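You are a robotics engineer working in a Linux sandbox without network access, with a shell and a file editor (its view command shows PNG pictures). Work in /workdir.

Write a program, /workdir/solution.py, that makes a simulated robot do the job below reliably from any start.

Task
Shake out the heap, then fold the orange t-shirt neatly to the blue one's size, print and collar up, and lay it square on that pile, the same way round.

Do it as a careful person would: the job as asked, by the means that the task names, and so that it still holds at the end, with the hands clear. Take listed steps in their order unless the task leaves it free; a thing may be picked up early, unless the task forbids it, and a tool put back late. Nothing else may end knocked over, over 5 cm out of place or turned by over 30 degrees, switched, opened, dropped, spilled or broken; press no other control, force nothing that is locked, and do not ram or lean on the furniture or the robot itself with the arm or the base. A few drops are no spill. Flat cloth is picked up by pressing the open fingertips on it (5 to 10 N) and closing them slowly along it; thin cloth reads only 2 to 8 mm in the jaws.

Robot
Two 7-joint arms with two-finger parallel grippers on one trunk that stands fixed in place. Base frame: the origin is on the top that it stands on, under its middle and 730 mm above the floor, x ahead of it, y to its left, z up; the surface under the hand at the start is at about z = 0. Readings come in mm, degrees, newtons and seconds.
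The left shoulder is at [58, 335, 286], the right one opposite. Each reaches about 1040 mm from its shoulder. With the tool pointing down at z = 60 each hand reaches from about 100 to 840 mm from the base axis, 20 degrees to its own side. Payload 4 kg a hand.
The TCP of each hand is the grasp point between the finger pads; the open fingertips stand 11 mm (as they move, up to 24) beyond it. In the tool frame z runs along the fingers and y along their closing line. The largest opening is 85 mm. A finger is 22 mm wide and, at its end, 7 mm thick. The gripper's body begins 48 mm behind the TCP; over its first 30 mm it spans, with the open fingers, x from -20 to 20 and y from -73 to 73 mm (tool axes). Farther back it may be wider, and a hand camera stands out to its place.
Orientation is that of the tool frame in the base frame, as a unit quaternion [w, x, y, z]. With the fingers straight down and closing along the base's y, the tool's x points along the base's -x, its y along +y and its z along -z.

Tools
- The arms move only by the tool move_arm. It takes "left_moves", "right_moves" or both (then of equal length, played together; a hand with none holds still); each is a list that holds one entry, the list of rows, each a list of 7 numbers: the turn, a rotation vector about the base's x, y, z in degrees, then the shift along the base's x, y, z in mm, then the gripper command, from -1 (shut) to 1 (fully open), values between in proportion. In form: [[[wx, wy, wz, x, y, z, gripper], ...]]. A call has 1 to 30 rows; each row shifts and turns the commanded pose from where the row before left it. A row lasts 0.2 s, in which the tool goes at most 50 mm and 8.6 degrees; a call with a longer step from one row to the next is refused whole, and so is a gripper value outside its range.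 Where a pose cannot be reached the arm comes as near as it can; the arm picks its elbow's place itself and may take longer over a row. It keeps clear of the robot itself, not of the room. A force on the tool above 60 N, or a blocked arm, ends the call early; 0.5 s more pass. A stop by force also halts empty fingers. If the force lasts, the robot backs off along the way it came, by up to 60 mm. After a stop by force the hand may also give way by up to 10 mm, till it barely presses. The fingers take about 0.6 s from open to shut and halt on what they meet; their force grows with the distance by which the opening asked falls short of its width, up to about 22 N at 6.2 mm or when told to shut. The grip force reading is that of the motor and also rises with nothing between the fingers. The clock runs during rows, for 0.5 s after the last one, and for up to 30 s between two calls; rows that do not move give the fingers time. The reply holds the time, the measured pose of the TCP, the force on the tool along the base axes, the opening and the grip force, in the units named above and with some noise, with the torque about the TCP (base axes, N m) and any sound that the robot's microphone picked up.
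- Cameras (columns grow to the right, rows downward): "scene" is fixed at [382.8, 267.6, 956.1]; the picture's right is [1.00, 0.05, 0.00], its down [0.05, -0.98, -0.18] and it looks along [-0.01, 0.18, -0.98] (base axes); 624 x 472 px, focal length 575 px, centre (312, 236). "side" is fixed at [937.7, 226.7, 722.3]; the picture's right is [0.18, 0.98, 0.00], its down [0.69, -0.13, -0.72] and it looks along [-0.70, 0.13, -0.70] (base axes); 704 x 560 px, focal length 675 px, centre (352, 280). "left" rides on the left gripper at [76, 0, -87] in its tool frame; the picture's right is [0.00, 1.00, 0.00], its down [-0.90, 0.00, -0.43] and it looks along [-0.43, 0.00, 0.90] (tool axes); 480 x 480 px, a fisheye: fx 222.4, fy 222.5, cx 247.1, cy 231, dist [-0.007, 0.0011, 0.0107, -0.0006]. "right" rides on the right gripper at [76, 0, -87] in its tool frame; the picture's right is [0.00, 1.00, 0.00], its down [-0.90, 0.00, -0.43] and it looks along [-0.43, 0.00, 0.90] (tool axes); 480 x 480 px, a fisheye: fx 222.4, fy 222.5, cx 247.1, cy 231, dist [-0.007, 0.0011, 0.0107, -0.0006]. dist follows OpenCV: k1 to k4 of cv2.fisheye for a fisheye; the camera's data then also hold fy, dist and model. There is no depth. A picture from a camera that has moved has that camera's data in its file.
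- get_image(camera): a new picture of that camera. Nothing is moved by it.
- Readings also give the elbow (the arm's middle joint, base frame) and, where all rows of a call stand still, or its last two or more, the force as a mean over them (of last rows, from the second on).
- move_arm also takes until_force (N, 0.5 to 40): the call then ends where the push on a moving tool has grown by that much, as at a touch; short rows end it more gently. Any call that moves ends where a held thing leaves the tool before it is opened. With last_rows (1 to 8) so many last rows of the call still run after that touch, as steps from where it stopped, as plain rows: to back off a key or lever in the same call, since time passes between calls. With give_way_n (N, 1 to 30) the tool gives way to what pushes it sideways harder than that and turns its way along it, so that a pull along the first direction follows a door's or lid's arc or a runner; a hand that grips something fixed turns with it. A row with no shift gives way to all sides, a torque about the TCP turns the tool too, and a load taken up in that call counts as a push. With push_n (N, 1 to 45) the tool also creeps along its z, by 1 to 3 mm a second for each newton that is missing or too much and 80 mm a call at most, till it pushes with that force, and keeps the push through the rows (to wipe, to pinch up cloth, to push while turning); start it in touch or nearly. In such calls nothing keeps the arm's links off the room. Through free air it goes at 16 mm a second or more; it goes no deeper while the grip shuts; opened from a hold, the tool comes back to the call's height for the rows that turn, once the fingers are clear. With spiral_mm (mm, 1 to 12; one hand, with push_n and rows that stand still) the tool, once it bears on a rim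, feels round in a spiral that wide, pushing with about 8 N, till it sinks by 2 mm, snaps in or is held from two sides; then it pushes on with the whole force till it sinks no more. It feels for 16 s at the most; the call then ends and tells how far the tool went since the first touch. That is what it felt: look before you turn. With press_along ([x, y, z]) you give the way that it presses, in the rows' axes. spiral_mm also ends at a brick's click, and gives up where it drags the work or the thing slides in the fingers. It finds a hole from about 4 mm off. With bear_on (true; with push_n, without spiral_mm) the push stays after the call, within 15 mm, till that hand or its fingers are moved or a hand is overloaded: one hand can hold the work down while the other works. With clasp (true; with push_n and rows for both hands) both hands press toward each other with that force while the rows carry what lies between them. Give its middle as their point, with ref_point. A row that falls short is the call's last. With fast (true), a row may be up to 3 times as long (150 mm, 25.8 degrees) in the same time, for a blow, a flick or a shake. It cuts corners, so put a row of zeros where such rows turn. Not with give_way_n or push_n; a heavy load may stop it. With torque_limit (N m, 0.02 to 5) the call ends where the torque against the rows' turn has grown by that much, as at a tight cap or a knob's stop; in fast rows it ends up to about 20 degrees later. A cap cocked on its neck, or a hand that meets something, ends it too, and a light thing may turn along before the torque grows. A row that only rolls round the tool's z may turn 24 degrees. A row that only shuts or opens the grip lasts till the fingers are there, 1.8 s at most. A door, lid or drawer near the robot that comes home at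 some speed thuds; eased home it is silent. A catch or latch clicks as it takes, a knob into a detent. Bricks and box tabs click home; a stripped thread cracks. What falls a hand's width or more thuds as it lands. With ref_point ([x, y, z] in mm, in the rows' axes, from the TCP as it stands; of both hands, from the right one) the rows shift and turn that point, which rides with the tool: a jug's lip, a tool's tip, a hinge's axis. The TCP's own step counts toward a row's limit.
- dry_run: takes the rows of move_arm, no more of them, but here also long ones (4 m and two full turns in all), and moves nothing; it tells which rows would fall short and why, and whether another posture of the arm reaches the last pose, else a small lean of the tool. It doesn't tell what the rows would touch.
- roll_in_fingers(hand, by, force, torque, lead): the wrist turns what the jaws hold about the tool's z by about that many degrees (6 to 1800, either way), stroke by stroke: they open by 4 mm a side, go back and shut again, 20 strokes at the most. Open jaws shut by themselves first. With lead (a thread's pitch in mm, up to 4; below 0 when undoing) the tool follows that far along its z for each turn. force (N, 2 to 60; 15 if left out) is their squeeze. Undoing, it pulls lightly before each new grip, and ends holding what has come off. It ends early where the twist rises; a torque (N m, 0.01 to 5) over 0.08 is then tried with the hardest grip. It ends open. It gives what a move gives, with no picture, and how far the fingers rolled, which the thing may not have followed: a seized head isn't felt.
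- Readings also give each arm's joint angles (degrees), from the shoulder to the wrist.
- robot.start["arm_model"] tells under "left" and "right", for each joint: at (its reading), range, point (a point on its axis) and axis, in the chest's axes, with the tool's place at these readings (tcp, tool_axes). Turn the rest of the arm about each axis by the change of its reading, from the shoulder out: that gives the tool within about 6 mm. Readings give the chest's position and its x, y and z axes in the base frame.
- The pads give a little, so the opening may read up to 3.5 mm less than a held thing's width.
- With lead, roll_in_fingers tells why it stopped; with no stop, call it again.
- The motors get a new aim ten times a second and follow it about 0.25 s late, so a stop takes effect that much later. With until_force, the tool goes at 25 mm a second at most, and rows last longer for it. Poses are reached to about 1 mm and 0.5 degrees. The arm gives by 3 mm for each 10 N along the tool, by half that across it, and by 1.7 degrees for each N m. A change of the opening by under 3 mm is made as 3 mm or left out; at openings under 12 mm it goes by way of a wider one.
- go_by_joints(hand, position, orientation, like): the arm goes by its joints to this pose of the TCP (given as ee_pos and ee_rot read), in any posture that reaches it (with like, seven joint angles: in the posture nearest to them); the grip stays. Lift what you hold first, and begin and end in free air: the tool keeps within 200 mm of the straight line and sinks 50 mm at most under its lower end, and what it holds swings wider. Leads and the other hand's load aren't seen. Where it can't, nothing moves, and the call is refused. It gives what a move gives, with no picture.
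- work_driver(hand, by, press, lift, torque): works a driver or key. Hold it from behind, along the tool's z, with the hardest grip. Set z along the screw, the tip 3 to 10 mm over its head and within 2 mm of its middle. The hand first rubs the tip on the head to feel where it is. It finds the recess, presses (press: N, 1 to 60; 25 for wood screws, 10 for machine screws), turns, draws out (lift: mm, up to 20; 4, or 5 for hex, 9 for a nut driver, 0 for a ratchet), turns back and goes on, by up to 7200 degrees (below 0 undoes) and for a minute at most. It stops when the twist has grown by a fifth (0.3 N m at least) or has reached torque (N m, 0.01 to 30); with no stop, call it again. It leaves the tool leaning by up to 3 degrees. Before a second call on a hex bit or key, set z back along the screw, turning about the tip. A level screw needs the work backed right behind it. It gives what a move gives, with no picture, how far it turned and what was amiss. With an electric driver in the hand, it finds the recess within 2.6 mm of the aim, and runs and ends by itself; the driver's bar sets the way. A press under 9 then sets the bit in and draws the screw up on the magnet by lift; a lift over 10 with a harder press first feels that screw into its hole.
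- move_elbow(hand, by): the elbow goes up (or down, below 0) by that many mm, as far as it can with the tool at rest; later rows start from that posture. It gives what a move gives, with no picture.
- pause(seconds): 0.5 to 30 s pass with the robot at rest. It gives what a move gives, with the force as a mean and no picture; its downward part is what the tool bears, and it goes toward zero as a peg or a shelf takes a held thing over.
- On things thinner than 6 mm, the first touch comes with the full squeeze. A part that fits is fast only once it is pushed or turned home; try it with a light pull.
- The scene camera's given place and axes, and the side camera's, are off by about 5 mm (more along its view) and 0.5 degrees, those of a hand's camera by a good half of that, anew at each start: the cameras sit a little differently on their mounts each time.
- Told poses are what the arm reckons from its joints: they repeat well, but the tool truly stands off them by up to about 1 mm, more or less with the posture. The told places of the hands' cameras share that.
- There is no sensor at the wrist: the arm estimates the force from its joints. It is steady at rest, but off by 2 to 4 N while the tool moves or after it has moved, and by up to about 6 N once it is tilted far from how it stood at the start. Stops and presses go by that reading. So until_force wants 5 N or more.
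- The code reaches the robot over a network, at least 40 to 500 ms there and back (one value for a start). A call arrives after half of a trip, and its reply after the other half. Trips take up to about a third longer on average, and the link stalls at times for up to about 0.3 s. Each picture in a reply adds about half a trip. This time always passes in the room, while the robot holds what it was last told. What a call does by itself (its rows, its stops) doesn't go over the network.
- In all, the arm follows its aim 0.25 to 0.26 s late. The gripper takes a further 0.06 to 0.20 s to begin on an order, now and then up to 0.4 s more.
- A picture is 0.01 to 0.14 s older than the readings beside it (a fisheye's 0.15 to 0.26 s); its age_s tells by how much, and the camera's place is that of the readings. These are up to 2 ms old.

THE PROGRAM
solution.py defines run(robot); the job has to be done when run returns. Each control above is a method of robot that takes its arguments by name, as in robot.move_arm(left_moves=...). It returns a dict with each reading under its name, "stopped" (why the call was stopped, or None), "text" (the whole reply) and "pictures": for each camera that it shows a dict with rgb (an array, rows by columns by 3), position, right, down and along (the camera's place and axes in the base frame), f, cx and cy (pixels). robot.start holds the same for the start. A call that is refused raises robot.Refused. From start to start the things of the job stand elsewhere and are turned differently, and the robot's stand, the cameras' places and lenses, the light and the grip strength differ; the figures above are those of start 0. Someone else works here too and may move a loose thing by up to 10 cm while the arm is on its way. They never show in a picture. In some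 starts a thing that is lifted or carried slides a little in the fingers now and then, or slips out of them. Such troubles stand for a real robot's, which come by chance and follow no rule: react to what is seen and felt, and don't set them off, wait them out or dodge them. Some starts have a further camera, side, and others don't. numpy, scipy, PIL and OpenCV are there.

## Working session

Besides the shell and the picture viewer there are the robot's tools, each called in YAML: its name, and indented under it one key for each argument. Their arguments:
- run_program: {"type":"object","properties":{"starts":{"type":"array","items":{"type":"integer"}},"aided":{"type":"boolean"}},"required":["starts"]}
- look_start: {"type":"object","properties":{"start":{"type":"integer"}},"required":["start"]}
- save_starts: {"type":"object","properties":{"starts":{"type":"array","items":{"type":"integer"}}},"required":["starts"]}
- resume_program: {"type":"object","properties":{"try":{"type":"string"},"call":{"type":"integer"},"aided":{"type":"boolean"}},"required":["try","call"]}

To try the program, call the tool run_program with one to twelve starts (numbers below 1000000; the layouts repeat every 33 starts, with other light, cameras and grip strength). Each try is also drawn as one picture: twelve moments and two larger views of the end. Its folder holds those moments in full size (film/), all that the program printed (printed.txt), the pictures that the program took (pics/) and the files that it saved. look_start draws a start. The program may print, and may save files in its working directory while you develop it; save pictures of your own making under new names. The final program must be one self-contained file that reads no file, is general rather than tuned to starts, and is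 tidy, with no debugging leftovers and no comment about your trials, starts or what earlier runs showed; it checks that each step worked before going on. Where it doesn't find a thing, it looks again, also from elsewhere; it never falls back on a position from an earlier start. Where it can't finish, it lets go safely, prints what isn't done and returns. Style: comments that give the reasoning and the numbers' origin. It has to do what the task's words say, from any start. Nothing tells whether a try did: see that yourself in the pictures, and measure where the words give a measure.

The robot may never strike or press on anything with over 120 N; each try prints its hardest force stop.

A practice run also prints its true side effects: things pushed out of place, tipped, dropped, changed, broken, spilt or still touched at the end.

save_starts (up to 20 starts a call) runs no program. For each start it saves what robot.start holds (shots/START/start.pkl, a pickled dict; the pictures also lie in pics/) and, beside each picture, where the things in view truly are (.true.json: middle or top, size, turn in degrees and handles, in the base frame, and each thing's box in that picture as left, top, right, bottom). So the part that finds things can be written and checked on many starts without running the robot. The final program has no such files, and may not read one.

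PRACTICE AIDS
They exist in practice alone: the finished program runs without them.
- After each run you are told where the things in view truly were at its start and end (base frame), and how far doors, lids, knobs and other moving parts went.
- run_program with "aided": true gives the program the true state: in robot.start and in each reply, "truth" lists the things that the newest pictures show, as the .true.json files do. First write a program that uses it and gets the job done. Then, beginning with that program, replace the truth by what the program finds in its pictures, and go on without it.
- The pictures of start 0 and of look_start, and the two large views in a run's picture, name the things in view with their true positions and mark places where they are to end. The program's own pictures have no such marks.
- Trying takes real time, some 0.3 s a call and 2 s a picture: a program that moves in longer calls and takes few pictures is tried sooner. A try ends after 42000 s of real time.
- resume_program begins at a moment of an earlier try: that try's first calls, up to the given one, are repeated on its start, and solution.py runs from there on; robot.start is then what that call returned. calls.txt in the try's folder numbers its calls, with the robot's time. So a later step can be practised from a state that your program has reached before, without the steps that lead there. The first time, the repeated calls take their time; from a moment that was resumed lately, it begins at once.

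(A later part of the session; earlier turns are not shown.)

```bash
cd /workdir && cat src/a_geometry.py src/b_vision.py
```

```text
"""Shake out a t-shirt, fold it to the size of the folded ones and lay it on their pile.

The shirt is only ever gripped while it lies on the table, and each step is
chosen from what the two hand cameras see there:

  heap             lift it by a tip, shake it and trail it out: its far end is a corner
  two far corners  stretch it between the hands, shake it, lay it down: the hem lies open
  hem              take both its corners and lay the shirt flat, print down
  flat shirt       fold both sides in, then the hem up
  packet           take it by the fold and lay it on the pile, which turns the print up

Lengths are in mm, angles in degrees and forces in N, all in the base frame.
"""
import contextlib
import itertools

import cv2
import numpy as np
from scipy import ndimage
from scipy.spatial import cKDTree
from scipy.spatial.transform import Rotation

HANDS = ("left", "right")


class Setback(Exception):
    """A step did not work; the hands let go and the job goes on from what is seen."""


class NoRoom(Setback):
    """The arms have no safe way to make a step; nothing has moved."""


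class Stuck(Exception):
    """The job cannot be finished."""


# ---------------------------------------------------------------- plane geometry

def length(v):
    return np.linalg.norm(v, axis=-1)


def unit(v):
    return v / (length(v)[..., None] + 1e-9)


def dot(a, b):
    return np.sum(a * b, axis=-1)


def bearing(v):
    return np.degrees(np.arctan2(v[..., 1], v[..., 0]))


def toward(angle):
    return np.stack([np.cos(np.radians(angle)), np.sin(np.radians(angle))], -1)


def right_of(v):
    return np.stack([v[..., 1], -v[..., 0]], -1)


def wrap(angle, period=360):
    return (angle + period / 2) % period - period / 2


def placed(points, origin, axis):
    """Points given as (across, along) in a frame at origin whose 'along' is axis."""
    points = np.asarray(points, float)
    return origin + points[..., :1] * right_of(axis) + points[..., 1:] * axis


def local(points, origin, axis):
    """The inverse of placed()."""
    return np.stack([dot(points - origin, right_of(axis)), dot(points - origin, axis)], -1)


def resampled(polygon, step):
    """Evenly spaced points along a closed polygon."""
    ring = np.vstack([polygon, polygon[:1]]).astype(float)
    way = np.r_[0, np.cumsum(length(np.diff(ring, axis=0)))]
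    at = np.arange(0, way[-1], step)
    return np.column_stack([np.interp(at, way, ring[:, k]) for k in (0, 1)])


def covering(polygon, step=50):
    """Points on and in a polygon."""
    polygon = np.asarray(polygon, np.float32)
    grid = itertools.product(*(np.arange(low, high, step, dtype=float) for low, high in zip(polygon.min(0), polygon.max(0))))
    return np.vstack([polygon, resampled(polygon, step), *(p for p in grid if cv2.pointPolygonTest(polygon, p, False) > 0)])


def excess(value, limit, scale):
    """A cost that is zero up to the limit and 1 at one scale beyond it."""
    return (np.maximum(value - limit, 0) / scale) ** 2


# ---------------------------------------------------------------- maps of the table

# Maps cover what the arms reach, in cells of about one hand camera pixel.
CELL = 2.0
MAP_CORNER = np.array([-200.0, -950.0])
MAP_XY = MAP_CORNER + CELL * np.stack(np.meshgrid(np.arange(620), np.arange(950)), -1)


def lookup(grid, points):
    cells = np.rint((points - MAP_CORNER) / CELL).astype(int)
    return grid[cells[..., 1].clip(0, grid.shape[0] - 1), cells[..., 0].clip(0, grid.shape[1] - 1)]


def filled(polygon):
    mask = np.zeros(MAP_XY.shape[:2], np.uint8)
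    cv2.fillPoly(mask, [np.rint((polygon - MAP_CORNER) / CELL).astype(np.int32)], 1)
    return mask > 0


def depth_inside(mask):
    """Distance from the mask's border, negative outside it."""
    inner, outer = (cv2.distanceTransform(m.astype(np.uint8), cv2.DIST_L2, 5) for m in (mask, ~mask))
    return CELL * np.clip(np.where(mask, inner - 0.5, 0.5 - outer), -1000, 1000)


def disc(diameter):
    cells = int(diameter / CELL) | 1
    return cv2.getStructuringElement(cv2.MORPH_ELLIPSE, (cells, cells))


def opened(mask, diameter):
    return cv2.morphologyEx(mask.astype(np.uint8), cv2.MORPH_OPEN, disc(diameter)) > 0


def closed(mask, diameter):
    return cv2.morphologyEx(mask.astype(np.uint8), cv2.MORPH_CLOSE, disc(diameter)) > 0


def area(mask):
    return mask.sum() * CELL ** 2


def main_patch(mask, within):
    """The connected patch that covers most of 'within', with its holes filled."""
    labels, _ = ndimage.label(mask)
    counts = np.bincount(labels[within & mask], minlength=1)
    if not counts.any():
        return np.zeros_like(mask)
    return ndimage.binary_fill_holes(labels == counts.argmax())


def outline(mask):
    rings, _ = cv2.findContours(mask.astype(np.uint8), cv2.RETR_EXTERNAL, cv2.CHAIN_APPROX_NONE)
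    return MAP_CORNER + CELL * max(rings, key=cv2.contourArea)[:, 0]


def hull(points):
    return cv2.convexHull(points.astype(np.float32))[:, 0].astype(float)


# ---------------------------------------------------------------- seeing

class View:
    """A hand camera's picture, sorted by colour and laid onto level planes."""

    def __init__(self, picture, obstacles=()):
        self.camera, self.pixels = picture, {}
        rgb = cv2.GaussianBlur(np.asarray(picture["rgb"], np.float32), (0, 0), 0.8) + 3
        # Colour ratios don't change with shade; taken against the wood's, nor with the light.
        red = np.log(rgb[..., 0] / rgb[..., 1])
        warm = np.log(rgb[..., 0] / rgb[..., 2])
        rows, columns = np.indices(red.shape)
        # The lens's circle, without the part that shows the hand's own fingers.
        clear = np.hypot(columns - picture["cx"], rows - picture["cy"]) < 1.06 * picture["f"]
        clear &= rows - picture["cy"] < np.where(np.abs(columns - picture["cx"]) < 125, 15, 60)
        clear = clear.astype(np.uint8)
        for *centre, radius in obstacles:
            rim, ahead = self.project(centre + radius * unit(np.array(list(itertools.product((-1, 0, 1), repeat=3)))))
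            if ahead.any():
                cv2.fillConvexPoly(clear, np.rint(hull(rim)).astype(np.int32), 0)
        woody = (clear > 0) & (red > 0.12) & (red < 0.46) & (warm - red > 0.24)
        wood_red, wood_warm = (np.median(red[woody]), np.median(warm[woody])) if woody.sum() > 2000 else (0.28, 0.75)
        red, warm = red - wood_red, warm - wood_warm
        # Against the wood the shirt is 0.35 redder, the floor 0.5 and the blue shirt 1.2 colder.
        # In blue light the ironing board's cover is over twice as bright, the floor about as bright.
        pale = np.log(rgb[..., 2] / np.median(rgb[woody if woody.any() else ~woody, 2])) - 0.5
        self.layers = {"clear": clear - 0.5, "pale": pale, "orange": red - 0.17, "blue": -0.68 - warm,
                       "wood": np.minimum(0.11 - np.abs(red - 0.02), 0.24 - np.abs(warm))}

    def project(self, points):
        """Pixels of points in the fisheye picture, and whether they lie in its field."""
        camera = self.camera
        ray = points - np.asarray(camera["position"])
        x, y, z = (ray @ np.asarray(camera[axis]) for axis in ("right", "down", "along"))
        off_axis = np.hypot(x, y) + 1e-9
        angle = np.arctan2(off_axis, z)
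        scale = angle * np.polyval([*camera["dist"][::-1], 1], np.minimum(angle, 1.3) ** 2) / off_axis
        return np.stack([camera["cx"] + camera["f"] * scale * x, camera["cy"] + camera["fy"] * scale * y], -1), angle < 1.3

    def laid(self, z, *images):
        if z not in self.pixels:
            self.pixels[z] = self.project(np.dstack([MAP_XY, np.full(MAP_XY.shape[:2], z)]))[0].astype(np.float32)
        return [cv2.remap(image.astype(np.float32), self.pixels[z], None, cv2.INTER_LINEAR, borderValue=-1)
                for image in images]

    def shows(self, colour, z):
        """Maps of where the plane at height z has that colour, and of where it is seen at all."""
        score, clear = self.laid(z, self.layers[colour], self.layers["clear"])
        return (score > 0) & (clear > 0), clear > 0


def agreed(views, colour, z, within):
    """The patch of that colour at height z on which the views agree.

    Their borders are averaged where they differ by no more than the cameras'
    mounting error (4 mm each). A larger difference is the parallax of something
    higher, and there the innermost border is the true one.
    """
    depths = []
    for view in views:
        mask, seen = view.shows(colour, z)
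        patch = closed(main_patch(closed(opened(mask, 6), 10), within), 26)
        patch = ndimage.binary_fill_holes(patch)
        depth = np.where(patch, depth_inside(patch | ~seen), depth_inside(patch))
        depths.append(np.ma.array(depth, mask=~(seen | patch)))
    depths = np.ma.stack(depths)
    return main_patch(np.minimum(depths.mean(0), depths.min(0) + 4).filled(-1) > 0, within)


def print_on(views, colour, z, patch):
    """The print is what lacks the cloth's colour well inside its outline."""
    inner = depth_inside(patch) > 14
    return max((inner & seen & ~mask for mask, seen in (view.shows(colour, z) for view in views)), key=area)


def seen_whole(views, z, patch):
    seen = np.any([view.shows("clear", z)[1] for view in views], 0)
    return (lookup(depth_inside(seen), outline(patch)) > 5).mean() > 0.95


class Box:
    """The rectangle of a folded shirt; its axis points from the fold to the collar."""

    def __init__(self, mask, collar_way):
        self.mask = mask
        rim = outline(mask)
        sides = toward(cv2.minAreaRect(rim.astype(np.float32))[2] + np.arange(0, 360, 90))
        self.axis = sides[np.argmax(sides @ collar_way)]
        self.centre = MAP_XY[mask].mean(0)
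        # The two long sides give the direction better than the rounded corners do.
        for _ in range(3):
            s, t = local(rim, self.centre, self.axis).T
            middle = np.abs(t) < 0.32 * np.ptp(t)
            (slope_a, left), (slope_b, right) = (np.polyfit(t[middle & side], s[middle & side], 1) for side in (s < 0, s > 0))
            fold = np.median(t[(t < 0) & (np.abs(s) < 0.4 * (right - left))])
            collar = np.percentile(t, 97)
            self.centre = placed([(left + right) / 2, (fold + collar) / 2], self.centre, self.axis)
            self.axis = unit(placed([(slope_a + slope_b) / 2, 1], 0, self.axis))
        self.size = np.array([right - left, collar - fold]) + CELL
        self.sticks_out = (np.abs(local(rim, self.centre, self.axis)) - self.size / 2).max()
        self.fullness = area(mask) / self.size.prod()

    def point(self, across, along):
        """A point in shares of the size, from -0.5 to 0.5."""
        return placed(self.size * (across, along), self.centre, self.axis)

    def shape(self):
        return self.size * [(-.5, -.5), (.5, -.5), (.5, .5), (-.5, .5)]

    def corners(self):
        return placed(self.shape(), self.centre, self.axis)


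# The pile is two folded shirts of 21 mm each.
PILE_TOP = 42.0


def find_folded(views, colour, z, mask):
    """A folded shirt that shows its print, which lies in the half away from the collar."""
    if area(mask) < 150 ** 2 or not seen_whole(views, z, mask):
        return None
    convex = filled(hull(outline(mask)))
    marks = print_on(views, colour, z, convex)
    if not 500 < area(marks) < 12000:  # the whole print covers about 6000 mm2
        return None
    box = Box(convex, unit(MAP_XY[convex].mean(0) - MAP_XY[marks].mean(0)))
    centred = abs(local(MAP_XY[marks].mean(0), box.centre, box.axis)[0]) < 22
    return box if centred and 0.85 < box.fullness < 1.1 else None


# Half the outline of the shirt lying flat, as (across, along) from the middle of its hem,
# measured in the hand cameras' pictures.
HEM_CORNER, ARMPIT, CUFF_LOW, CUFF_TOP = (158, 0), (158, 250), (205, 250), (246, 330)
SHOULDER, COLLAR_END, NAPE = (155, 386), (50, 433), (0, 424)
HALF_SHIRT = np.array([HEM_CORNER, ARMPIT, CUFF_LOW, CUFF_TOP, SHOULDER, COLLAR_END], float)
SHIRT = np.vstack([HALF_SHIRT, [NAPE], HALF_SHIRT[::-1] * (-1, 1)])
SHIRT_RIM = resampled(SHIRT, 8)
ON_BODY = np.abs(SHIRT_RIM[:, 0]) <= ARMPIT[0]
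SHIRT_LENGTH = COLLAR_END[1]


def matched(origin, axis, tree, weights=1.0, rounds=15):
    """Move the shirt's outline rigidly onto the nearest points of a seen outline."""
    for reach in np.geomspace(40, 8, rounds):
        distance, nearest = tree.query(placed(SHIRT_RIM, origin, axis))
        trust = weights / (1 + (distance / reach) ** 2)
        model_mean, seen_mean = (np.average(p, 0, trust) for p in (SHIRT_RIM, tree.data[nearest]))
        model, seen = SHIRT_RIM - model_mean, tree.data[nearest] - seen_mean
        axis = unit(trust @ (model[:, 1:] * seen - model[:, :1] * right_of(seen)))
        origin = seen_mean - placed(model_mean, 0, axis)
    return origin, axis


class Cloth:
    """What is seen of the orange shirt."""

    def __init__(self, views, mask, z):
        self.mask = mask
        self.rim = resampled(outline(mask), 3)
        self.tree = cKDTree(self.rim)
        self.depth = depth_inside(mask)
        self.centre = MAP_XY[mask].mean(0)
        self.print_up = area(print_on(views, "orange", z, mask)) > 300
        middle = SHIRT_RIM.mean(0)
        fits = [matched(self.centre - placed(middle, 0, axis), axis, self.tree) for axis in toward(np.arange(0, 360, 30))]
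        shapes = [filled(placed(SHIRT, *fit)) for fit in fits]
        overlaps = [(shape & mask).sum() / (shape | mask).sum() for shape in shapes]
        self.overlap = max(overlaps)
        self.origin, self.axis = matched(*fits[np.argmax(overlaps)], self.tree, ON_BODY)

    def flat(self):
        """The body lies open. A cuff may be turned over, as long as it stays outside the side fold."""
        missing = -lookup(self.depth, placed(SHIRT_RIM[ON_BODY], self.origin, self.axis))
        across = local(self.rim, self.origin, self.axis)[:, 0]
        return (self.overlap > 0.85 and missing.max() < 22 and missing.mean() < 8
                and min(across.max(), -across.min()) > ARMPIT[0] + 20)

    def tips(self):
        """Corners of the outline, their outward directions and the share of cloth round them."""
        corners = cv2.approxPolyDP(hull(self.rim).astype(np.float32), 6, True)[:, 0].astype(float)
        cells = MAP_XY[self.mask]
        near = [cells[length(cells - corner) < 45] for corner in corners]
        outward = unit(corners - [part.mean(0) for part in near])
        bluntness = np.array([len(part) for part in near]) * CELL ** 2 / (np.pi * 45 ** 2)
        return corners, outward, bluntness

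    def hems(self):
        """Straight edges of the hem's length between two square corners, as (corners, inward)."""
        if self.flat():
            return [(placed([HEM_CORNER, np.negative(HEM_CORNER)], self.origin, self.axis), self.axis)]
        corners, _, _ = self.tips()
        found = []
        for a, b in itertools.permutations(corners, 2):
            half, middle, inward = length(b - a) / 2, (a + b) / 2, -right_of(unit(b - a))
            if not (0.83 < half / HEM_CORNER[0] < 1.03 and lookup(self.depth, middle + 40 * inward) > 15
                    and ((self.rim - middle) @ inward).max() > ARMPIT[1]):
                continue
            edge = [(s, 0) for s in np.linspace(-half, half, 12)]
            sides = [(s, t) for s in (-half, half) for t in (15, 30, 45, 60, 75, 90)]
            error = np.sqrt(np.mean(lookup(self.depth, placed(edge + sides, middle, inward)) ** 2))
            if error < 17:
                found.append((error, np.array([a, b]), inward))
        return [hem[1:] for hem in sorted(found, key=lambda hem: hem[0])]
```

```bash
cd /workdir && cat src/c_arms.py
```

```text
# ---------------------------------------------------------------- a model of the arms

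# From robot.start["arm_model"]; the shut fingertips stand 24 mm beyond the TCP.
SHOULDERS = np.array([[60.0, 330.0, 286.0], [60.0, -330.0, 286.0]])
UPPER_ARM, FOREARM, TIP = 421.0, 314.0, 24.3
WRIST_TO_TIP = 309.5 + TIP
# The elbow's range keeps the wrist 243 to 735 mm from the shoulder, and the wrist bends
# by 117 degrees at most; these leave a margin.
NEAREST, FARTHEST, MOST_BEND = 275.0, 712.0, 104.0

# A pose is 7 numbers: the place of the shut fingertips, the bearing of the tool's x
# (the camera's side), the lean of the fingers from straight down as a vector, the opening.
XY, XYZ, Z, HEADING, LEAN, WIDTH = slice(0, 2), slice(0, 3), 2, 3, slice(4, 6), 6
UPRIGHT = np.zeros(2)


def pose(xy, z, heading, lean=UPRIGHT, width=0.0):
    xy = np.asarray(xy, float)
    parts = xy[..., 0], xy[..., 1], z, heading, lean[..., 0], lean[..., 1], width
    return np.stack(np.broadcast_arrays(*parts), -1)


def altered(q, z=None, width=None, shift=UPRIGHT):
    return pose(q[..., XY] + shift, q[..., Z] if z is None else z, q[..., HEADING], q[..., LEAN],
                q[..., WIDTH] if width is None else width)


def track(*poses):
    """One hand's poses in a row; leading axes number alternatives."""
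    return np.stack(np.broadcast_arrays(*poses), -2)


HOVER, TOUCH, SHUT, CARRY = 0, 1, 2, 3  # the steps that a pinching hand's track begins with

# Open jaws stand this wide: enough to gather a grip of cloth, and slim beside the other hand.
JAWS = 45.0
# An idle hand waits ahead of its own shoulder and outward, higher than the hands start.
PARKED = np.array([pose((400, 490), 360, 25, width=JAWS), pose((400, -490), 360, -25, width=JAWS)])


def orientation(q):
    flat = q.reshape(-1, 7)
    lean = Rotation.from_rotvec(np.c_[right_of(flat[:, LEAN]), np.zeros(len(flat))], degrees=True)
    return lean * Rotation.from_euler("xz", np.c_[np.full(len(flat), 180), flat[:, HEADING]], degrees=True)


def finger_axis(q):
    tilt = np.radians(length(q[..., LEAN]))[..., None]
    return np.concatenate([unit(q[..., LEAN]) * np.sin(tilt), -np.cos(tilt)], -1)


def azimuth(hand, xy):
    return bearing(xy - SHOULDERS[hand, XY])


def angle_between(a, b):
    return np.degrees(np.arccos(dot(unit(a), unit(b)).clip(-1, 1)))


def raised_elbow(hand, wrist):
    line = wrist - SHOULDERS[hand]
    span = length(line).clip(150, UPPER_ARM + FOREARM - 1)[..., None]
    line = unit(line)
    along = (span ** 2 + UPPER_ARM ** 2 - FOREARM ** 2) / (2 * span)
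    up = unit([0, 0, 1] - line * line[..., 2:])
    return SHOULDERS[hand] + along * line + np.sqrt(UPPER_ARM ** 2 - along ** 2) * up


def within_reach(hand, q, line=None):
    """The pose with the fingers leant, along a line if given, just so far that elbow and wrist stay in range."""
    q = q.copy()
    outward = unit(q[..., XY] - SHOULDERS[hand, XY])
    if line is not None:
        outward = line * np.sign(dot(line, outward))[..., None]
    for _ in range(8):
        fingers = finger_axis(q)
        wrist = q[..., XYZ] - WRIST_TO_TIP * fingers
        span = length(wrist - SHOULDERS[hand])
        bend = angle_between(wrist - raised_elbow(hand, wrist), fingers)
        more = np.degrees((span - span.clip(NEAREST, FARTHEST)) / WRIST_TO_TIP) + 0.6 * np.maximum(bend - MOST_BEND, 0)
        q[..., LEAN] += outward * more.clip(-12, 12)[..., None]
    return q


def posture(hand, q):
    """Tool axes, wrist and elbow of an arm that holds its elbow up."""
    axes = orientation(q).as_matrix().reshape(q.shape[:-1] + (3, 3))
    wrist = q[..., XYZ] - WRIST_TO_TIP * axes[..., 2]
    return axes, wrist, raised_elbow(hand, wrist)


# An arm as a chain of balls: four on the upper arm, two on the forearm, then those of the hand as
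# (x, y and z from the wrist, share of the opening added to y, radius): its body, two cameras, two fingers.
HAND_BALLS = np.array([(0, 0, 0, 0, 58), (0, 0, 80, 0, 48), (0, 0, 160, 0, 48), (0, 0, 220, 0, 42),
                       (76, 0, 222, 0, 28), (-50, 0, 150, 0, 35)]
                      + [(0, side * y, z, side * share, radius) for side in (1, -1)
                         for y, z, share, radius in ((42, 238, 0.06, 25), (15, 281, 0.5, 19), (1, 322, 0.5, 12))])
BALL_RADII = np.r_[55, 55, 55, 65, 50, 50, HAND_BALLS[:, 4]]
UPPER, LOWER, HAND = slice(0, 3), slice(3, None), slice(7, None)
# The two arms' columns and the camera post between them.
FIXED_BALLS = np.array([[x, y, z, 50] for x, y, _ in SHOULDERS for z in range(30, 300, 64)]
                       + [[0, 0, 30, 48]] + [[0, 0, z, 28] for z in range(90, 900, 60)], float)


def shortening(width):
    """The fingers swing on links of 57 mm, so open ones end higher than shut ones."""
    return 57 - np.sqrt(57 ** 2 - (width / 2 - 5.5) ** 2)


def balls(hand, axes, wrist, elbow, width):
    shoulder = SHOULDERS[hand]
    arm = np.stack([shoulder + (elbow - shoulder) * k for k in (0.25, 0.5, 0.75, 1)]
                   + [elbow + (wrist - elbow) * k for k in (1 / 3, 2 / 3)], -2)
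    share, width = HAND_BALLS[:, 3], width[..., None]
    parts = HAND_BALLS[:, XYZ] + np.stack([0 * share * width, share * width, -2 * np.abs(share) * shortening(width)], -1)
    return np.concatenate([arm, wrist[..., None, :] + parts @ np.swapaxes(axes, -1, -2)], -2).astype(np.float32)


def gap(a, radii_a, b, radii_b):
    b = b.astype(np.float32)
    squared = dot(a, a)[..., :, None] + dot(b, b)[..., None, :] - 2 * a @ np.swapaxes(b, -1, -2)
    return (np.sqrt(np.abs(squared)) - np.add.outer(radii_a, radii_b).astype(np.float32)).min((-1, -2))


def clearance(body, obstacles):
    """The gap between an arm's balls and things given as (map of the distance from it, its height)."""
    return np.min([np.full(body.shape[:-1], 999.0)] + [
        np.hypot(lookup(distance, body[..., XY]).clip(0), (body[..., Z] - top).clip(0)) - BALL_RADII
        for distance, top in obstacles], (0, -1))


MOST_STRAIN = 12


def strain(plans, obstacles):
    """How awkward plans [..., hand, step, pose] are: under 1 is easy, over MOST_STRAIN is not tried."""
    between = [plans[..., :-1, :] + np.diff(plans, axis=-2) * k for k in (1 / 3, 2 / 3)]
    plans = np.concatenate([plans] + between, -2)
    cost, bodies = 0, []
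    for hand in (0, 1):
        asked = plans[..., hand, :, :]
        q = within_reach(hand, asked)
        axes, wrist, elbow = posture(hand, q)
        body = balls(hand, axes, wrist, elbow, q[..., WIDTH])
        span = length(wrist - SHOULDERS[hand])
        bend = angle_between(wrist - elbow, axes[..., 2])
        hinge = np.cross(axes[..., 2], wrist - elbow)
        roll = q[..., HEADING] - azimuth(hand, q[..., XY])
        roll += wrap(np.degrees(np.arctan2(-dot(hinge, axes[..., 0]), dot(hinge, axes[..., 1]))) - roll)
        # Leant along their closing line, open fingers don't both reach the table.
        pinching = (q[..., Z] < 8) * (q[..., WIDTH] > 40)
        uneven = np.abs(dot(q[..., LEAN] - asked[..., LEAN], axes[..., XY, 1])) * pinching
        lean = length(q[..., LEAN])
        cost = (cost + excess(span, FARTHEST + 3, 5) + excess(-span, 3 - NEAREST, 8)
                + excess(bend, MOST_BEND + 1, 3) + excess(-bend, -22, 14)  # a straight wrist is singular
                + excess(np.abs(roll), 145, 8) + excess(np.abs(roll), 60, 300)  # joint 7 ends at 175
                + excess(lean, 0, 35) + excess(lean * pinching, 20, 6) + excess(uneven, 0, 1.5)
                + excess(-gap(body[..., LOWER, :], BALL_RADII[LOWER], FIXED_BALLS[:, XYZ], FIXED_BALLS[:, 3]), -40, 9)
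                + excess(-gap(body[..., HAND, :], BALL_RADII[HAND], body[..., UPPER, :], BALL_RADII[UPPER]), -30, 11)
                + excess(-clearance(body, obstacles), -8, 2.3))
        bodies.append(body)
    cost = cost + excess(-gap(bodies[0], BALL_RADII, bodies[1], BALL_RADII), -70, 15)
    return 0.85 * cost.max(-1) + 0.15 * cost.mean(-1)


def both(hand, own, other):
    """Plans from the track of one hand and that of the other."""
    pair = np.broadcast_arrays(own, other)
    return np.stack(pair[::-1] if hand else pair, -3)


def either_way(first, second):
    """Plans with each hand on either track."""
    return np.stack([both(0, first, second), both(1, first, second)])


def alone(own):
    """Plans with either hand on the track and the other one parked."""
    return np.stack([both(hand, own, PARKED[1 - hand]) for hand in (0, 1)])


def pinching_hands(plans):
    """Which hands of plans [..., hand, step, pose] begin by coming down on the cloth."""
    return plans[..., HOVER, Z] - plans[..., :SHUT, Z].min(-1) > 50


def wrist_choices(plans):
    """Four versions of each plan, and which of them are distinct.

    The jaws work the same half a turn on, so a pinching hand has a choice of its two mildest rolls.
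    Where it has to lean, it does so about its closing line, so that both fingers touch down.
    """
    plans, free = plans.copy(), pinching_hands(plans)
    flips = np.zeros((2,) + plans.shape)
    for hand in (0, 1):
        own = plans[..., hand, :, :][free[..., hand]]
        if len(own):
            touch = own[:, TOUCH]
            lean = within_reach(hand, touch, toward(touch[:, HEADING]))[:, LEAN] - touch[:, LEAN]
            lean = unit(lean) * length(lean).clip(0, 45)[:, None]
            own[:, :CARRY, LEAN] += lean[:, None]
            own[:, :CARRY, Z] += corner_drop(lean)[:, None]
            roll = own[..., HEADING] - azimuth(hand, own[..., XY])
            middle = (roll.max(-1) + roll.min(-1))[:, None] / 2
            own[..., HEADING] += wrap(middle, 180) - middle
            plans[..., hand, :, :][free[..., hand]] = own
            flips[hand][..., hand, :, HEADING][free[..., hand]] = -np.copysign(180, wrap(middle, 180))
    return (np.stack([plans, plans + flips[0], plans + flips[1], plans + flips[0] + flips[1]]),
            np.stack([np.ones_like(free[..., 0]), free[..., 0], free[..., 1], free.all(-1)]))


def corner_drop(lean):
    """How much lower than its middle a leant fingertip's corner is; the tip's flat is 14 mm wide."""
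    return 7 * np.radians(length(lean))


# ---------------------------------------------------------------- moving

TRAVEL = 85  # mm a row for empty hands in free air


class Arms:
    """Turns poses into rows and keeps track of what was last commanded."""

    def __init__(self, robot):
        self.robot = robot
        self.reading = robot.start
        self.obstacles = []
        self.aim = np.array([self.measured(hand) for hand in (0, 1)])

    def read(self, hand, name):
        return np.array(self.reading[f"{HANDS[hand]}_{name}"], float)

    def joint_sense(self, hand):
        """The arms are mirrored: joints 1 and 7 of the left one count clockwise."""
        return 1 if hand else -1

    def measured(self, hand):
        turn = Rotation.from_quat(np.roll(self.read(hand, "ee_rot"), -1))
        axis = turn.apply([0, 0, 1])
        tip = self.read(hand, "ee_pos") + TIP * axis
        lean = unit(axis[XY]) * angle_between(axis, np.array([0, 0, -1.0]))
        upright = Rotation.from_rotvec([*right_of(-lean), 0], degrees=True) * turn
        about = azimuth(hand, tip[XY]) + self.joint_sense(hand) * self.read(hand, "joint angles")[6]
        heading = about + wrap(bearing(upright.apply([1, 0, 0])) - about)
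        return pose(tip[XY], tip[Z], heading, lean, min(self.read(hand, "opening"), 85.0))

    def body(self, hand):
        q = self.measured(hand)
        return balls(hand, *posture(hand, q)[:2], self.read(hand, "elbow"), q[WIDTH])

    def approaches(self, goals):
        """Ways from here to goals [..., hand, pose]: straight, and with empty hands swinging apart to turn."""
        here = np.broadcast_to(self.aim, goals.shape)
        halfway = (here + goals) / 2
        apart = pose((goals[..., XY] + PARKED[:, XY]) / 2, PARKED[:, Z], goals[..., HEADING], goals[..., LEAN], goals[..., WIDTH])
        return np.stack([track(here, via, goals) for via in (halfway, np.where(here[..., [WIDTH]] > 0, apart, halfway))])

    def rated(self, plans, from_here=False):
        """Plans [..., hand, step, pose] with the best rolls of the wrists, and their strain."""
        def rate(some):
            cost = strain(some, self.obstacles)
            fair = cost < 4 * MOST_STRAIN
            if from_here and fair.any():
                cost[fair] = np.maximum(cost[fair], strain(self.approaches(some[fair, :, 0]), self.obstacles).min(0))
            return cost

        choices, distinct = wrist_choices(plans)
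        tried = choices[distinct]
        cost = np.full(distinct.shape, np.inf)
        cost[distinct] = np.concatenate([rate(tried[k:k + 100]) for k in range(0, len(tried), 100)])
        return np.take_along_axis(choices, cost.argmin(0)[None, ..., None, None, None], 0)[0], cost.min(0)

    def approach(self, plan):
        """The plan with the easier way to its first step put before it."""
        ways = self.approaches(plan[:, 0])
        return np.concatenate([ways[(strain(ways, self.obstacles) + (0, 1)).argmin()][:, 1:2], plan], 1)

    def easiest(self, plans, extra=0.0):
        """The safe plan with the least strain plus extra cost, and its index."""
        plans, cost = self.rated(plans, from_here=True)
        # A posture that is awkward already must not keep the arms from leaving it.
        limit = max(MOST_STRAIN, strain(track(self.aim), self.obstacles) + 4)
        if cost.min() > limit:
            raise NoRoom("the arms have no room for the next step")
        best = np.unravel_index(np.where(cost > limit, np.inf, cost + extra).argmin(), cost.shape)
        return plans[best], best

    def holds(self, hand):
        """Empty jaws shut to 0.0 mm; a single layer of the shirt reads over 1 mm."""
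        return self.aim[hand, WIDTH] == 0 and self.read(hand, "opening") > 0.6

    def steps(self, start, goal, stride, turn):
        """Poses [step, hand] from start to goal, at most a stride and a turn apart."""
        def at(shares):
            line = start + (goal - start) * shares[:, None, None]
            return np.stack([within_reach(hand, line[:, hand]) for hand in (0, 1)], 1)

        shares = np.linspace(0, 1, 61)
        change = np.diff(at(shares), axis=0)
        swing = np.hypot(change[..., HEADING], length(change[..., LEAN]))
        effort = np.r_[0, np.cumsum(np.maximum(length(change[..., XYZ]) / stride, swing / turn).max(1) + 1e-9)]
        count = max(1, int(np.ceil(effort[-1] - 1e-3)))
        return at(np.interp(np.linspace(0, effort[-1], count + 1)[1:], effort, shares))

    def follow(self, plan, stride=48, fast=False, **options):
        """Move through plan [hand, step, pose]; stride is in mm a row, one value or one a step."""
        poses = [self.aim]
        goals = np.swapaxes(plan, 0, 1)
        for start, goal, pace in zip([self.aim, *goals], goals, np.broadcast_to(stride, len(goals))):
            poses.extend(self.steps(start, goal, pace, 13 if fast else 7.8))
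        for hand, way in enumerate(np.swapaxes(poses, 0, 1)):
            gaps = clearance(balls(hand, *posture(hand, way), way[:, WIDTH]), self.obstacles)
            if gaps.min() < min(gaps[0], 0) - 3:
                raise NoRoom("something stands in the hands' way")
        rows, ends = [], []
        for before, after in zip(poses, poses[1:]):
            turn = (orientation(after) * orientation(before).inv()).as_rotvec(degrees=True)
            shift = (after - before)[:, XYZ] - TIP * (finger_axis(after) - finger_axis(before))
            size = max(length(turn).max() / 8.5, length(shift).max() / 49.5) / (3 if fast else 1)
            parts = int(size) + 1
            grip = 5 * np.rint(after[:, WIDTH] / 5) / 42.5 - 1  # the jaws don't follow steps under 3 mm
            rows += [np.c_[turn / parts, shift / parts, grip]] * parts
            ends += [before + (after - before) * (k + 1) / parts for k in range(parts)]
        for first in range(0, len(rows), 30):
            part = np.array(rows[first:first + 30])
            self.reading = self.robot.move_arm(left_moves=[part[:, 0].tolist()], right_moves=[part[:, 1].tolist()],
                                               fast=fast, **options)
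            self.aim = ends[first + len(part) - 1].copy()
            # A pressed hand gives 3 mm for 10 N, so 20 mm off means that the rows weren't played.
            missed = max(length(self.measured(hand)[XYZ] - self.aim[hand, XYZ]) for hand in (0, 1)) > 20
            if self.reading["stopped"] or missed or "out of reach" in self.reading["text"]:
                for hand in (0, 1):
                    self.aim[hand, :WIDTH] = self.measured(hand)[:WIDTH]
                if self.reading["stopped"] or missed or first + 30 < len(rows):
                    return False
        return True

    def must_follow(self, plan, stride=48, fast=False):
        if not self.follow(plan, stride, fast):
            raise Setback(f"a move ended early ({self.reading['stopped'] or 'out of reach'})")

    def raise_elbow(self, hand):
        """Rolling the wrist makes the elbow drift sideways; put it back where strain() expects it."""
        q = self.aim[hand]
        axes, wrist, elbow = posture(hand, q)
        joints = self.read(hand, "joint angles")
        if length(self.read(hand, "elbow") - elbow) < 45 and max(abs(joints[2]), abs(joints[4]) - 30) < 45:
            return
        ahead = azimuth(hand, wrist[XY])
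        upper, sense = elbow - SHOULDERS[hand], self.joint_sense(hand)
        like = [sense * ahead, np.degrees(np.arctan2(upper[XY] @ toward(ahead), upper[Z])), 0,
                angle_between(upper, wrist - elbow), 0, angle_between(wrist - elbow, axes[:, 2]),
                sense * (q[HEADING] - ahead)]
        try:
            self.reading = self.robot.go_by_joints(
                hand=HANDS[hand], position=(q[XYZ] - TIP * axes[:, 2]).tolist(),
                orientation=np.roll(orientation(q).as_quat()[0], 1).tolist(), like=[float(a) for a in like])
        except self.robot.Refused:
            return
        self.aim[hand, :WIDTH] = self.measured(hand)[:WIDTH]
```

```bash
cd /workdir && cat src/d_scene.py; for s in 0 15 20; do echo == $s; grep -E '^TOW|^RESULT|^SETBACK|^box|^pile' runs/009_start$s/log.txt | uniq -f2 | tail -32; done
```

```text
# ---------------------------------------------------------------- knowing the table

# From this height a hand camera takes in the whole flat shirt, at 2 mm a pixel.
EYE_HEIGHT = 490.0
# The middle of what both arms reach, then places round it to look at for what is missing.
MIDDLE = np.array([380.0, 0.0])
ELSEWHERE = np.array([MIDDLE, (400, 400), (450, -350), (650, 0), (200, 0)])
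CLOTH_EDGE = 4.0  # the height of the shirt's outline where it lies on the table
# The ironing board's top is 131 mm above the table's; what stands on it begins 115 mm in and is 281 high.
BOARD_TOP, IRON_INSET, IRON_TOP = 131.0, 115.0, 281.0


class Scene:
    """What the hand cameras have shown so far of the table and the pile."""

    def __init__(self, robot, arms):
        self.robot, self.arms = robot, arms
        self.votes, self.pale_votes = np.zeros((2, *MAP_XY.shape[:2]), int)
        self.table = self.blue = np.zeros(MAP_XY.shape[:2], bool)
        self.edge = self.things = self.lane = self.air = self.pile = None

    def photograph(self, hands):
        bodies = [np.c_[self.arms.body(hand), BALL_RADII + 10] for hand in (0, 1)]
        views = []
        for hand in hands:
            picture = self.robot.get_image(camera=HANDS[hand])["pictures"][HANDS[hand]]
            views.append(View(picture, np.vstack([bodies[1 - hand], bodies[hand][:2], FIXED_BALLS])))
        bare = False
        for view in views:
            wood, seen = view.shows("wood", 0)
            self.votes += 2 * wood.astype(int) - (seen & ~view.shows("orange", 0)[0])
            bare = bare | wood
            pale, seen = view.shows("pale", BOARD_TOP)
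            self.pale_votes += 3 * pale.astype(int) - seen
        # The table top is convex, so the hull of its wood also spans what lies on it.
        wood = main_patch(opened(self.votes > 0, 24), length(MAP_XY - MIDDLE) < 400)
        if wood.any():
            self.table = filled(hull(outline(wood)))
        blue = agreed(views, "blue", PILE_TOP - 6, self.table)  # its round edge is widest under the top
        self.blue = opened(self.table & (blue | self.blue & ~bare), 40)
        self.pile = find_folded(views, "blue", PILE_TOP - 6, blue)
        if self.pile:
            self.pile.size += 12  # the last 6 mm of that edge are too dark to show their colour
        self.map_obstacles()
        return views

    def map_obstacles(self):
        """The ironing board stands right at that edge of the table beyond which it is pale."""
        board = np.full(MAP_XY.shape[:2], 999.0)
        if self.table.any():
            corners = cv2.approxPolyDP(hull(outline(self.table)).astype(np.float32), 8, True)[:, 0]
            for a, b in zip(corners, np.roll(corners, -1, 0)):
                out = right_of(unit(b - a))
                beyond = filled(np.array([a + 30 * out, b + 30 * out, b + 130 * out, a + 130 * out]))
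                if length(b - a) > 300 and self.pale_votes[beyond].sum() > 0:
                    board = np.minimum(board, (a - MAP_XY) @ out)
        # The margins are the maps' error; under the blue shirt the green one sticks out by up to 10 mm.
        self.arms.obstacles = [(board - 6, BOARD_TOP + 10), (board + IRON_INSET - 20, IRON_TOP + 10),
                               (-depth_inside(self.blue) - 8, PILE_TOP - 6)]
        columns = np.min([length(MAP_XY - ball[XY]) - ball[3] for ball in FIXED_BALLS if ball[Z] < 50], 0)
        self.air = np.minimum(board, columns + 20)
        # Cloth may lap over the table's edge or the pile a little, but never over the robot's columns.
        self.edge, self.things = depth_inside(self.table), np.minimum(3 * (columns - 10), -depth_inside(self.blue))
        # Sliding cloth pushes what it meets, but is stiff enough to stand out over the edge.
        self.lane = np.minimum(self.edge + 60, self.things)

    def look(self, target, hands=(0, 1)):
        """Photograph a place from as nearly above it as the arms allow."""
        offsets = np.vstack([[0, 0], *(radius * toward(np.arange(0, 360, 30)) for radius in (150, 280))])
        lean = -unit(offsets) * np.degrees(np.arctan(length(offsets) / EYE_HEIGHT))[:, None]
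        stands, slants = [q[None] for q in self.arms.aim], [np.zeros(1)] * 2
        for hand in hands:
            q = pose(target + offsets, EYE_HEIGHT, azimuth(hand, target + offsets), lean, JAWS)
            q[:, XYZ] += orientation(q).apply([-76, 0, 87 + TIP])  # from the camera to the fingertips
            stands[hand], slants[hand] = q, (length(offsets) / 280) ** 2
        plan, _ = self.arms.easiest(both(0, stands[0][:, None, None], stands[1][None, :, None]), np.add.outer(*slants))
        self.arms.follow(self.arms.approach(plan), TRAVEL, fast=True)
        for hand in hands:
            self.arms.raise_elbow(hand)
        return self.photograph(hands)

    def survey(self):
        """Map the table round the robot; returns roughly where the orange shirt lies."""
        views = self.photograph((0, 1))
        views += self.look(MIDDLE)
        masks = [agreed([view], "orange", CLOTH_EDGE, self.table) for view in views]
        mask = max(masks, key=area)
        return MAP_XY[mask].mean(0) if mask.any() else MIDDLE

    def find_orange(self, near, z):
        """Views that show the whole orange shirt, and its patch."""
        for target in [near, *ELSEWHERE]:
            for _ in range(2):
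                views = self.look(target)
                mask = agreed(views, "orange", z, self.table)
                if area(mask) < 80 ** 2:
                    break
                if seen_whole(views, z, mask):
                    return views, mask
                target = MAP_XY[mask].mean(0)
        raise Stuck("the orange t-shirt is nowhere to be seen on the table")

    def find_cloth(self, near):
        return Cloth(*self.find_orange(near, CLOTH_EDGE), CLOTH_EDGE)

    def find_pile(self):
        for target in [MIDDLE, *ELSEWHERE]:
            self.look(0.8 * MAP_XY[self.blue].mean(0) + 0.2 * target if self.blue.any() else target)
            if self.pile:
                return self.pile
        raise Stuck("the folded blue t-shirt is nowhere to be seen")

    def crowding(self, points, margin=20):
        """A cost for points [..., point, xy] that come close to the table's edge or to a thing on it."""
        lack = np.maximum(margin - lookup(self.edge, points), np.maximum(margin, -10) - lookup(self.things, points))
        return excess(lack, 0, 8).max(-1)

    def room_along(self, shape, routes):
        """The least room round a shape that slides along routes [route, step, (x, y, bearing)]."""
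        shares = np.linspace(0, 1, 13)[:, None, None, None]
        stands = (routes[:, :-1] + shares * np.diff(routes, axis=1))[..., None, :]
        return lookup(self.lane, placed(shape, stands[..., XY], toward(stands[..., 2]))).min((0, 2, 3))

    def routes(self, shape, start, goals, costs):
        """Free routes on which a shape slides from start to one of the goals, each (x, y, bearing), and their costs.

        A route may also end at its corner, since one hand can't always go the whole way.
        """
        least = min(22, lookup(self.lane, placed(shape, start[XY], toward(start[2]))).min() - 5)
        best = np.argsort(costs + 1e6 * (self.room_along(shape, track(goals, goals)) <= least))[:12]
        goals, costs = np.tile(goals[best], (2, 1)), np.tile(costs[best], 2)
        goals[:, 2] = start[2] + (goals[:, 2] - start[2]) % 360 - np.repeat((0, 360), len(best))
        detours = np.vstack([[0, 0], *(radius * toward(np.arange(0, 360, 45)) for radius in (60, 130, 220))])
        corners = np.array([start + (goals - start) * (along, along, turned) + [*detour, 0]
                            for detour, along, turned in itertools.product(detours, (0, 0.5), (0, 0.5, 1))])
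        routes = track(start, corners, goals).reshape(-1, 3, 3)
        legs = length(np.diff(routes, axis=1) / (100, 100, 30))
        room = self.room_along(shape, routes)
        costs = np.tile(costs, len(corners)) + legs.sum(1) + excess(50 - room, 0, 10)
        free = np.flatnonzero(room > least)
        if not len(free):
            raise NoRoom("there is no free way to slide the shirt")
        best = free[costs[free].argsort()[:300]]
        return np.concatenate([routes[best], routes[best][:, [0, 1, 1]]]), np.r_[costs[best], costs[best] + 8 + legs[best, 1]]

    def snagging(self, left, right):
        """A cost for cloth that hangs between points [..., step, xy] and comes near the board or a column."""
        points = left[..., None, :] + (right - left)[..., None, :] * np.linspace(0, 1, 9)[:, None]
        return excess(25 - lookup(self.air, points), 0, 12).max((-1, -2))

    def sites(self, shape, count, margin=20):
        """The roomiest places for a shape near the arms' middle, as origins and axes."""
        grid = MIDDLE + np.array(list(itertools.product(range(-240, 241, 15), range(-360, 361, 15))))
        found = []
        for axis in toward(np.arange(0, 360, 15)):
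            origins = grid - placed(np.mean(shape, 0), 0, axis)
            cost = self.crowding(placed(shape, origins[:, None], axis), margin) + (length(grid - MIDDLE) / 200) ** 2
            for _ in range(count):
                best = cost.argmin()
                found.append([*origins[best], *axis, cost[best]])
                cost[length(grid - grid[best]) < 40] = np.inf
        found = np.array(found)
        found = found[found[:, 4] <= max(found[:, 4].min() + 30, np.sort(found[:, 4])[len(found) // 4])]
        return found[:, :2], found[:, 2:4]

    def good_sites(self, shape, margin, cost_at):
        """Origins and axes for a shape round those where cost_at(origins, axes) is least, and how crowded they are.

        Room is scarce, so the best of a coarse set of sites are shifted and turned a little, again and again.
        """
        origins, axes = self.sites(shape, 8, margin)
        nudges = np.array([(0, 0, 0), *np.eye(3), *-np.eye(3), *itertools.product((-0.7, 0.7), repeat=3)])
        for step in (36, 20, 10, None):
            crowding = self.crowding(placed(shape, origins[:, None], axes[:, None]), margin)
            if step is None:
                return origins, axes, crowding
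            cost, best = cost_at(origins, axes) + crowding, []
            for _ in range(6):  # the best, but not all alike
                best.append(cost.argmin())
                cost[length(origins - origins[best[-1]]) + 3 * angle_between(axes, axes[best[-1]]) < 2 * step] = np.inf
            origins = (origins[best, None] + step * nudges[:, XY]).reshape(-1, 2)
            axes = toward((bearing(axes[best, None]) + step / 4 * nudges[:, 2]).ravel())

    def best_site(self, shape, margin, plans_at):
        """The best plan that lays out a shape, and its axis; plans_at gives plans [choice, site] and extra costs."""
        def cost_at(origins, axes):
            plans, extra = plans_at(origins, axes)
            cost = self.arms.rated(plans)[1]
            return (cost + extra + 100 * excess(cost, MOST_STRAIN - 2, 1)).min(0)

        origins, axes, crowding = self.good_sites(shape, margin, cost_at)
        plans, extra = plans_at(origins, axes)
        plan, (_, site) = self.arms.easiest(plans, extra + crowding)
        return plan, axes[site]


== 0
pile 143 [188,227] off [-1,-4] 0.4
box 161 [275,465] -145 [221,240] out 4 full 0.95
SETBACK the shirt is not folded neatly
box 164 [275,465] -145 [221,240] out 4 full 0.94
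RESULT misfit 34 off [1,7] turn -9 [221,240] out 4 full 0.94
TOW (0, 90, 45, 1.5)
pile 183 [200,227] off [-1,-3] -0.5
box 183 [465,258] -130 [211,244] out 2 full 0.95
pile 187 [189,227] off [-1,-3] 0.4
box 205 [268,483] -137 [217,238] out 2 full 0.93
SETBACK the shirt is not folded neatly
box 208 [268,483] -137 [217,238] out 2 full 0.93
RESULT misfit 16 off [0,2] turn 1 [217,238] out 2 full 0.93
TOW (-0.25, 60, 60, 1.2)
pile 229 [211,227] off [2,-1] -0.1
box 229 [444,278] -116 [210,236] out 20 full 0.93
SETBACK the shirt is not folded neatly
pile 232 [213,227] off [3,-3] -0.0
box 232 [446,280] -116 [211,236] out 19 full 0.94
pile 236 [193,226] off [-4,-4] 1.1
pile 243 [210,226] off [-1,-1] -2.2
box 243 [315,224] -118 [221,242] out 28 full 0.92
SETBACK the shirt is not folded neatly
pile 246 [208,226] off [-1,0] -2.6
box 246 [315,224] -119 [222,241] out 28 full 0.92
pile 250 [193,227] off [-4,-3] 0.6
pile 257 [211,226] off [-1,0] -1.2
box 257 [312,229] -126 [222,242] out 27 full 0.92
SETBACK the shirt is not folded neatly
pile 260 [208,226] off [0,0] -2.0
box 260 [312,229] -126 [222,241] out 27 full 0.93
pile 264 [193,227] off [-3,-4] 1.0
== 15
pile 5 [189,226] off [3,3] 2.3
pile 8 [189,228] off [0,-5] 0.9
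pile 28 [188,226] off [2,6] 2.5
pile 42 [188,223] off [1,5] 2.4
pile 54 [187,230] off [-1,-4] 0.2
pile 63 [186,231] off [-1,-3] 0.3
pile 71 [186,231] off [-2,-3] 0.2
box 71 [309,-308] -83 [181,425] out 7 full 0.98
pile 78 [188,226] off [1,2] 1.2
box 78 [354,-83] -130 [182,426] out 6 full 0.97
TOW (0, 90, 70, 1.0)
pile 89 [191,228] off [4,2] 0.1
box 89 [450,38] 52 [180,229] out 2 full 0.96
pile 92 [190,228] off [3,-3] -0.0
pile 100 [188,229] off [0,-3] 1.1
box 100 [391,-372] 138 [176,233] out 3 full 0.97
pile 103 [190,228] off [3,-3] -0.1
box 121 [577,-203] 139 [193,228] out 2 full 0.94
RESULT misfit 9 off [-5,6] turn -1 [193,228] out 2 full 0.94
TOW (-0.25, 60, 60, 1.2)
pile 139 [188,227] off [0,-5] 1.1
box 139 [388,-432] 146 [191,234] out 3 full 0.96
pile 142 [188,228] off [2,-4] 0.4
pile 148 [186,231] off [-1,-3] 0.2
box 148 [313,-317] 141 [191,235] out 2 full 0.96
pile 151 [190,228] off [3,-3] -0.1
box 169 [580,-202] 141 [206,231] out 4 full 0.95
RESULT misfit 12 off [-2,4] turn 1 [206,231] out 4 full 0.95
== 20
TOW (-0.25, 60, 60, 1.2)
box 83 [245,-23] 169 [213,231] out 7 full 0.94
pile 87 [189,228] off [3,-3] 1.2
pile 94 [191,228] off [1,0] 0.6
box 94 [210,-35] 174 [213,232] out 9 full 0.94
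pile 98 [188,229] off [2,-6] 1.1
box 116 [378,189] 174 [214,226] out 9 full 0.93
SETBACK the shirt is not folded neatly
box 119 [378,189] 174 [214,226] out 10 full 0.93
RESULT misfit 21 off [-6,8] turn 1 [214,226] out 10 full 0.93
TOW (0, 90, 45, 1.5)
pile 140 [201,226] off [2,-6] -1.3
box 140 [348,-96] -178 [195,236] out 9 full 0.91
SETBACK the shirt is not folded neatly
pile 143 [202,226] off [2,-6] -1.4
box 143 [348,-97] -177 [195,236] out 9 full 0.91
pile 146 [192,228] off [1,-4] 1.0
pile 153 [198,227] off [1,-5] -0.6
box 153 [362,-16] 173 [206,234] out 8 full 0.90
pile 156 [193,228] off [2,-4] 0.8
box 174 [391,238] 145 [236,236] out 12 full 0.90
SETBACK the shirt is not folded neatly
box 177 [391,238] 145 [236,234] out 13 full 0.91
RESULT misfit 75 off [-13,14] turn -26 [236,234] out 13 full 0.91
TOW (0, 90, 70, 1.0)
pile 198 [205,227] off [4,-5] 1.7
box 198 [365,-26] 170 [195,235] out 10 full 0.91
pile 201 [195,228] off [2,-5] 1.3
box 219 [388,263] 147 [239,236] out 15 full 0.90
SETBACK the shirt is not folded neatly
box 222 [388,264] 147 [238,236] out 15 full 0.90
RESULT misfit 87 off [-24,16] turn -28 [238,236] out 15 full 0.90
```

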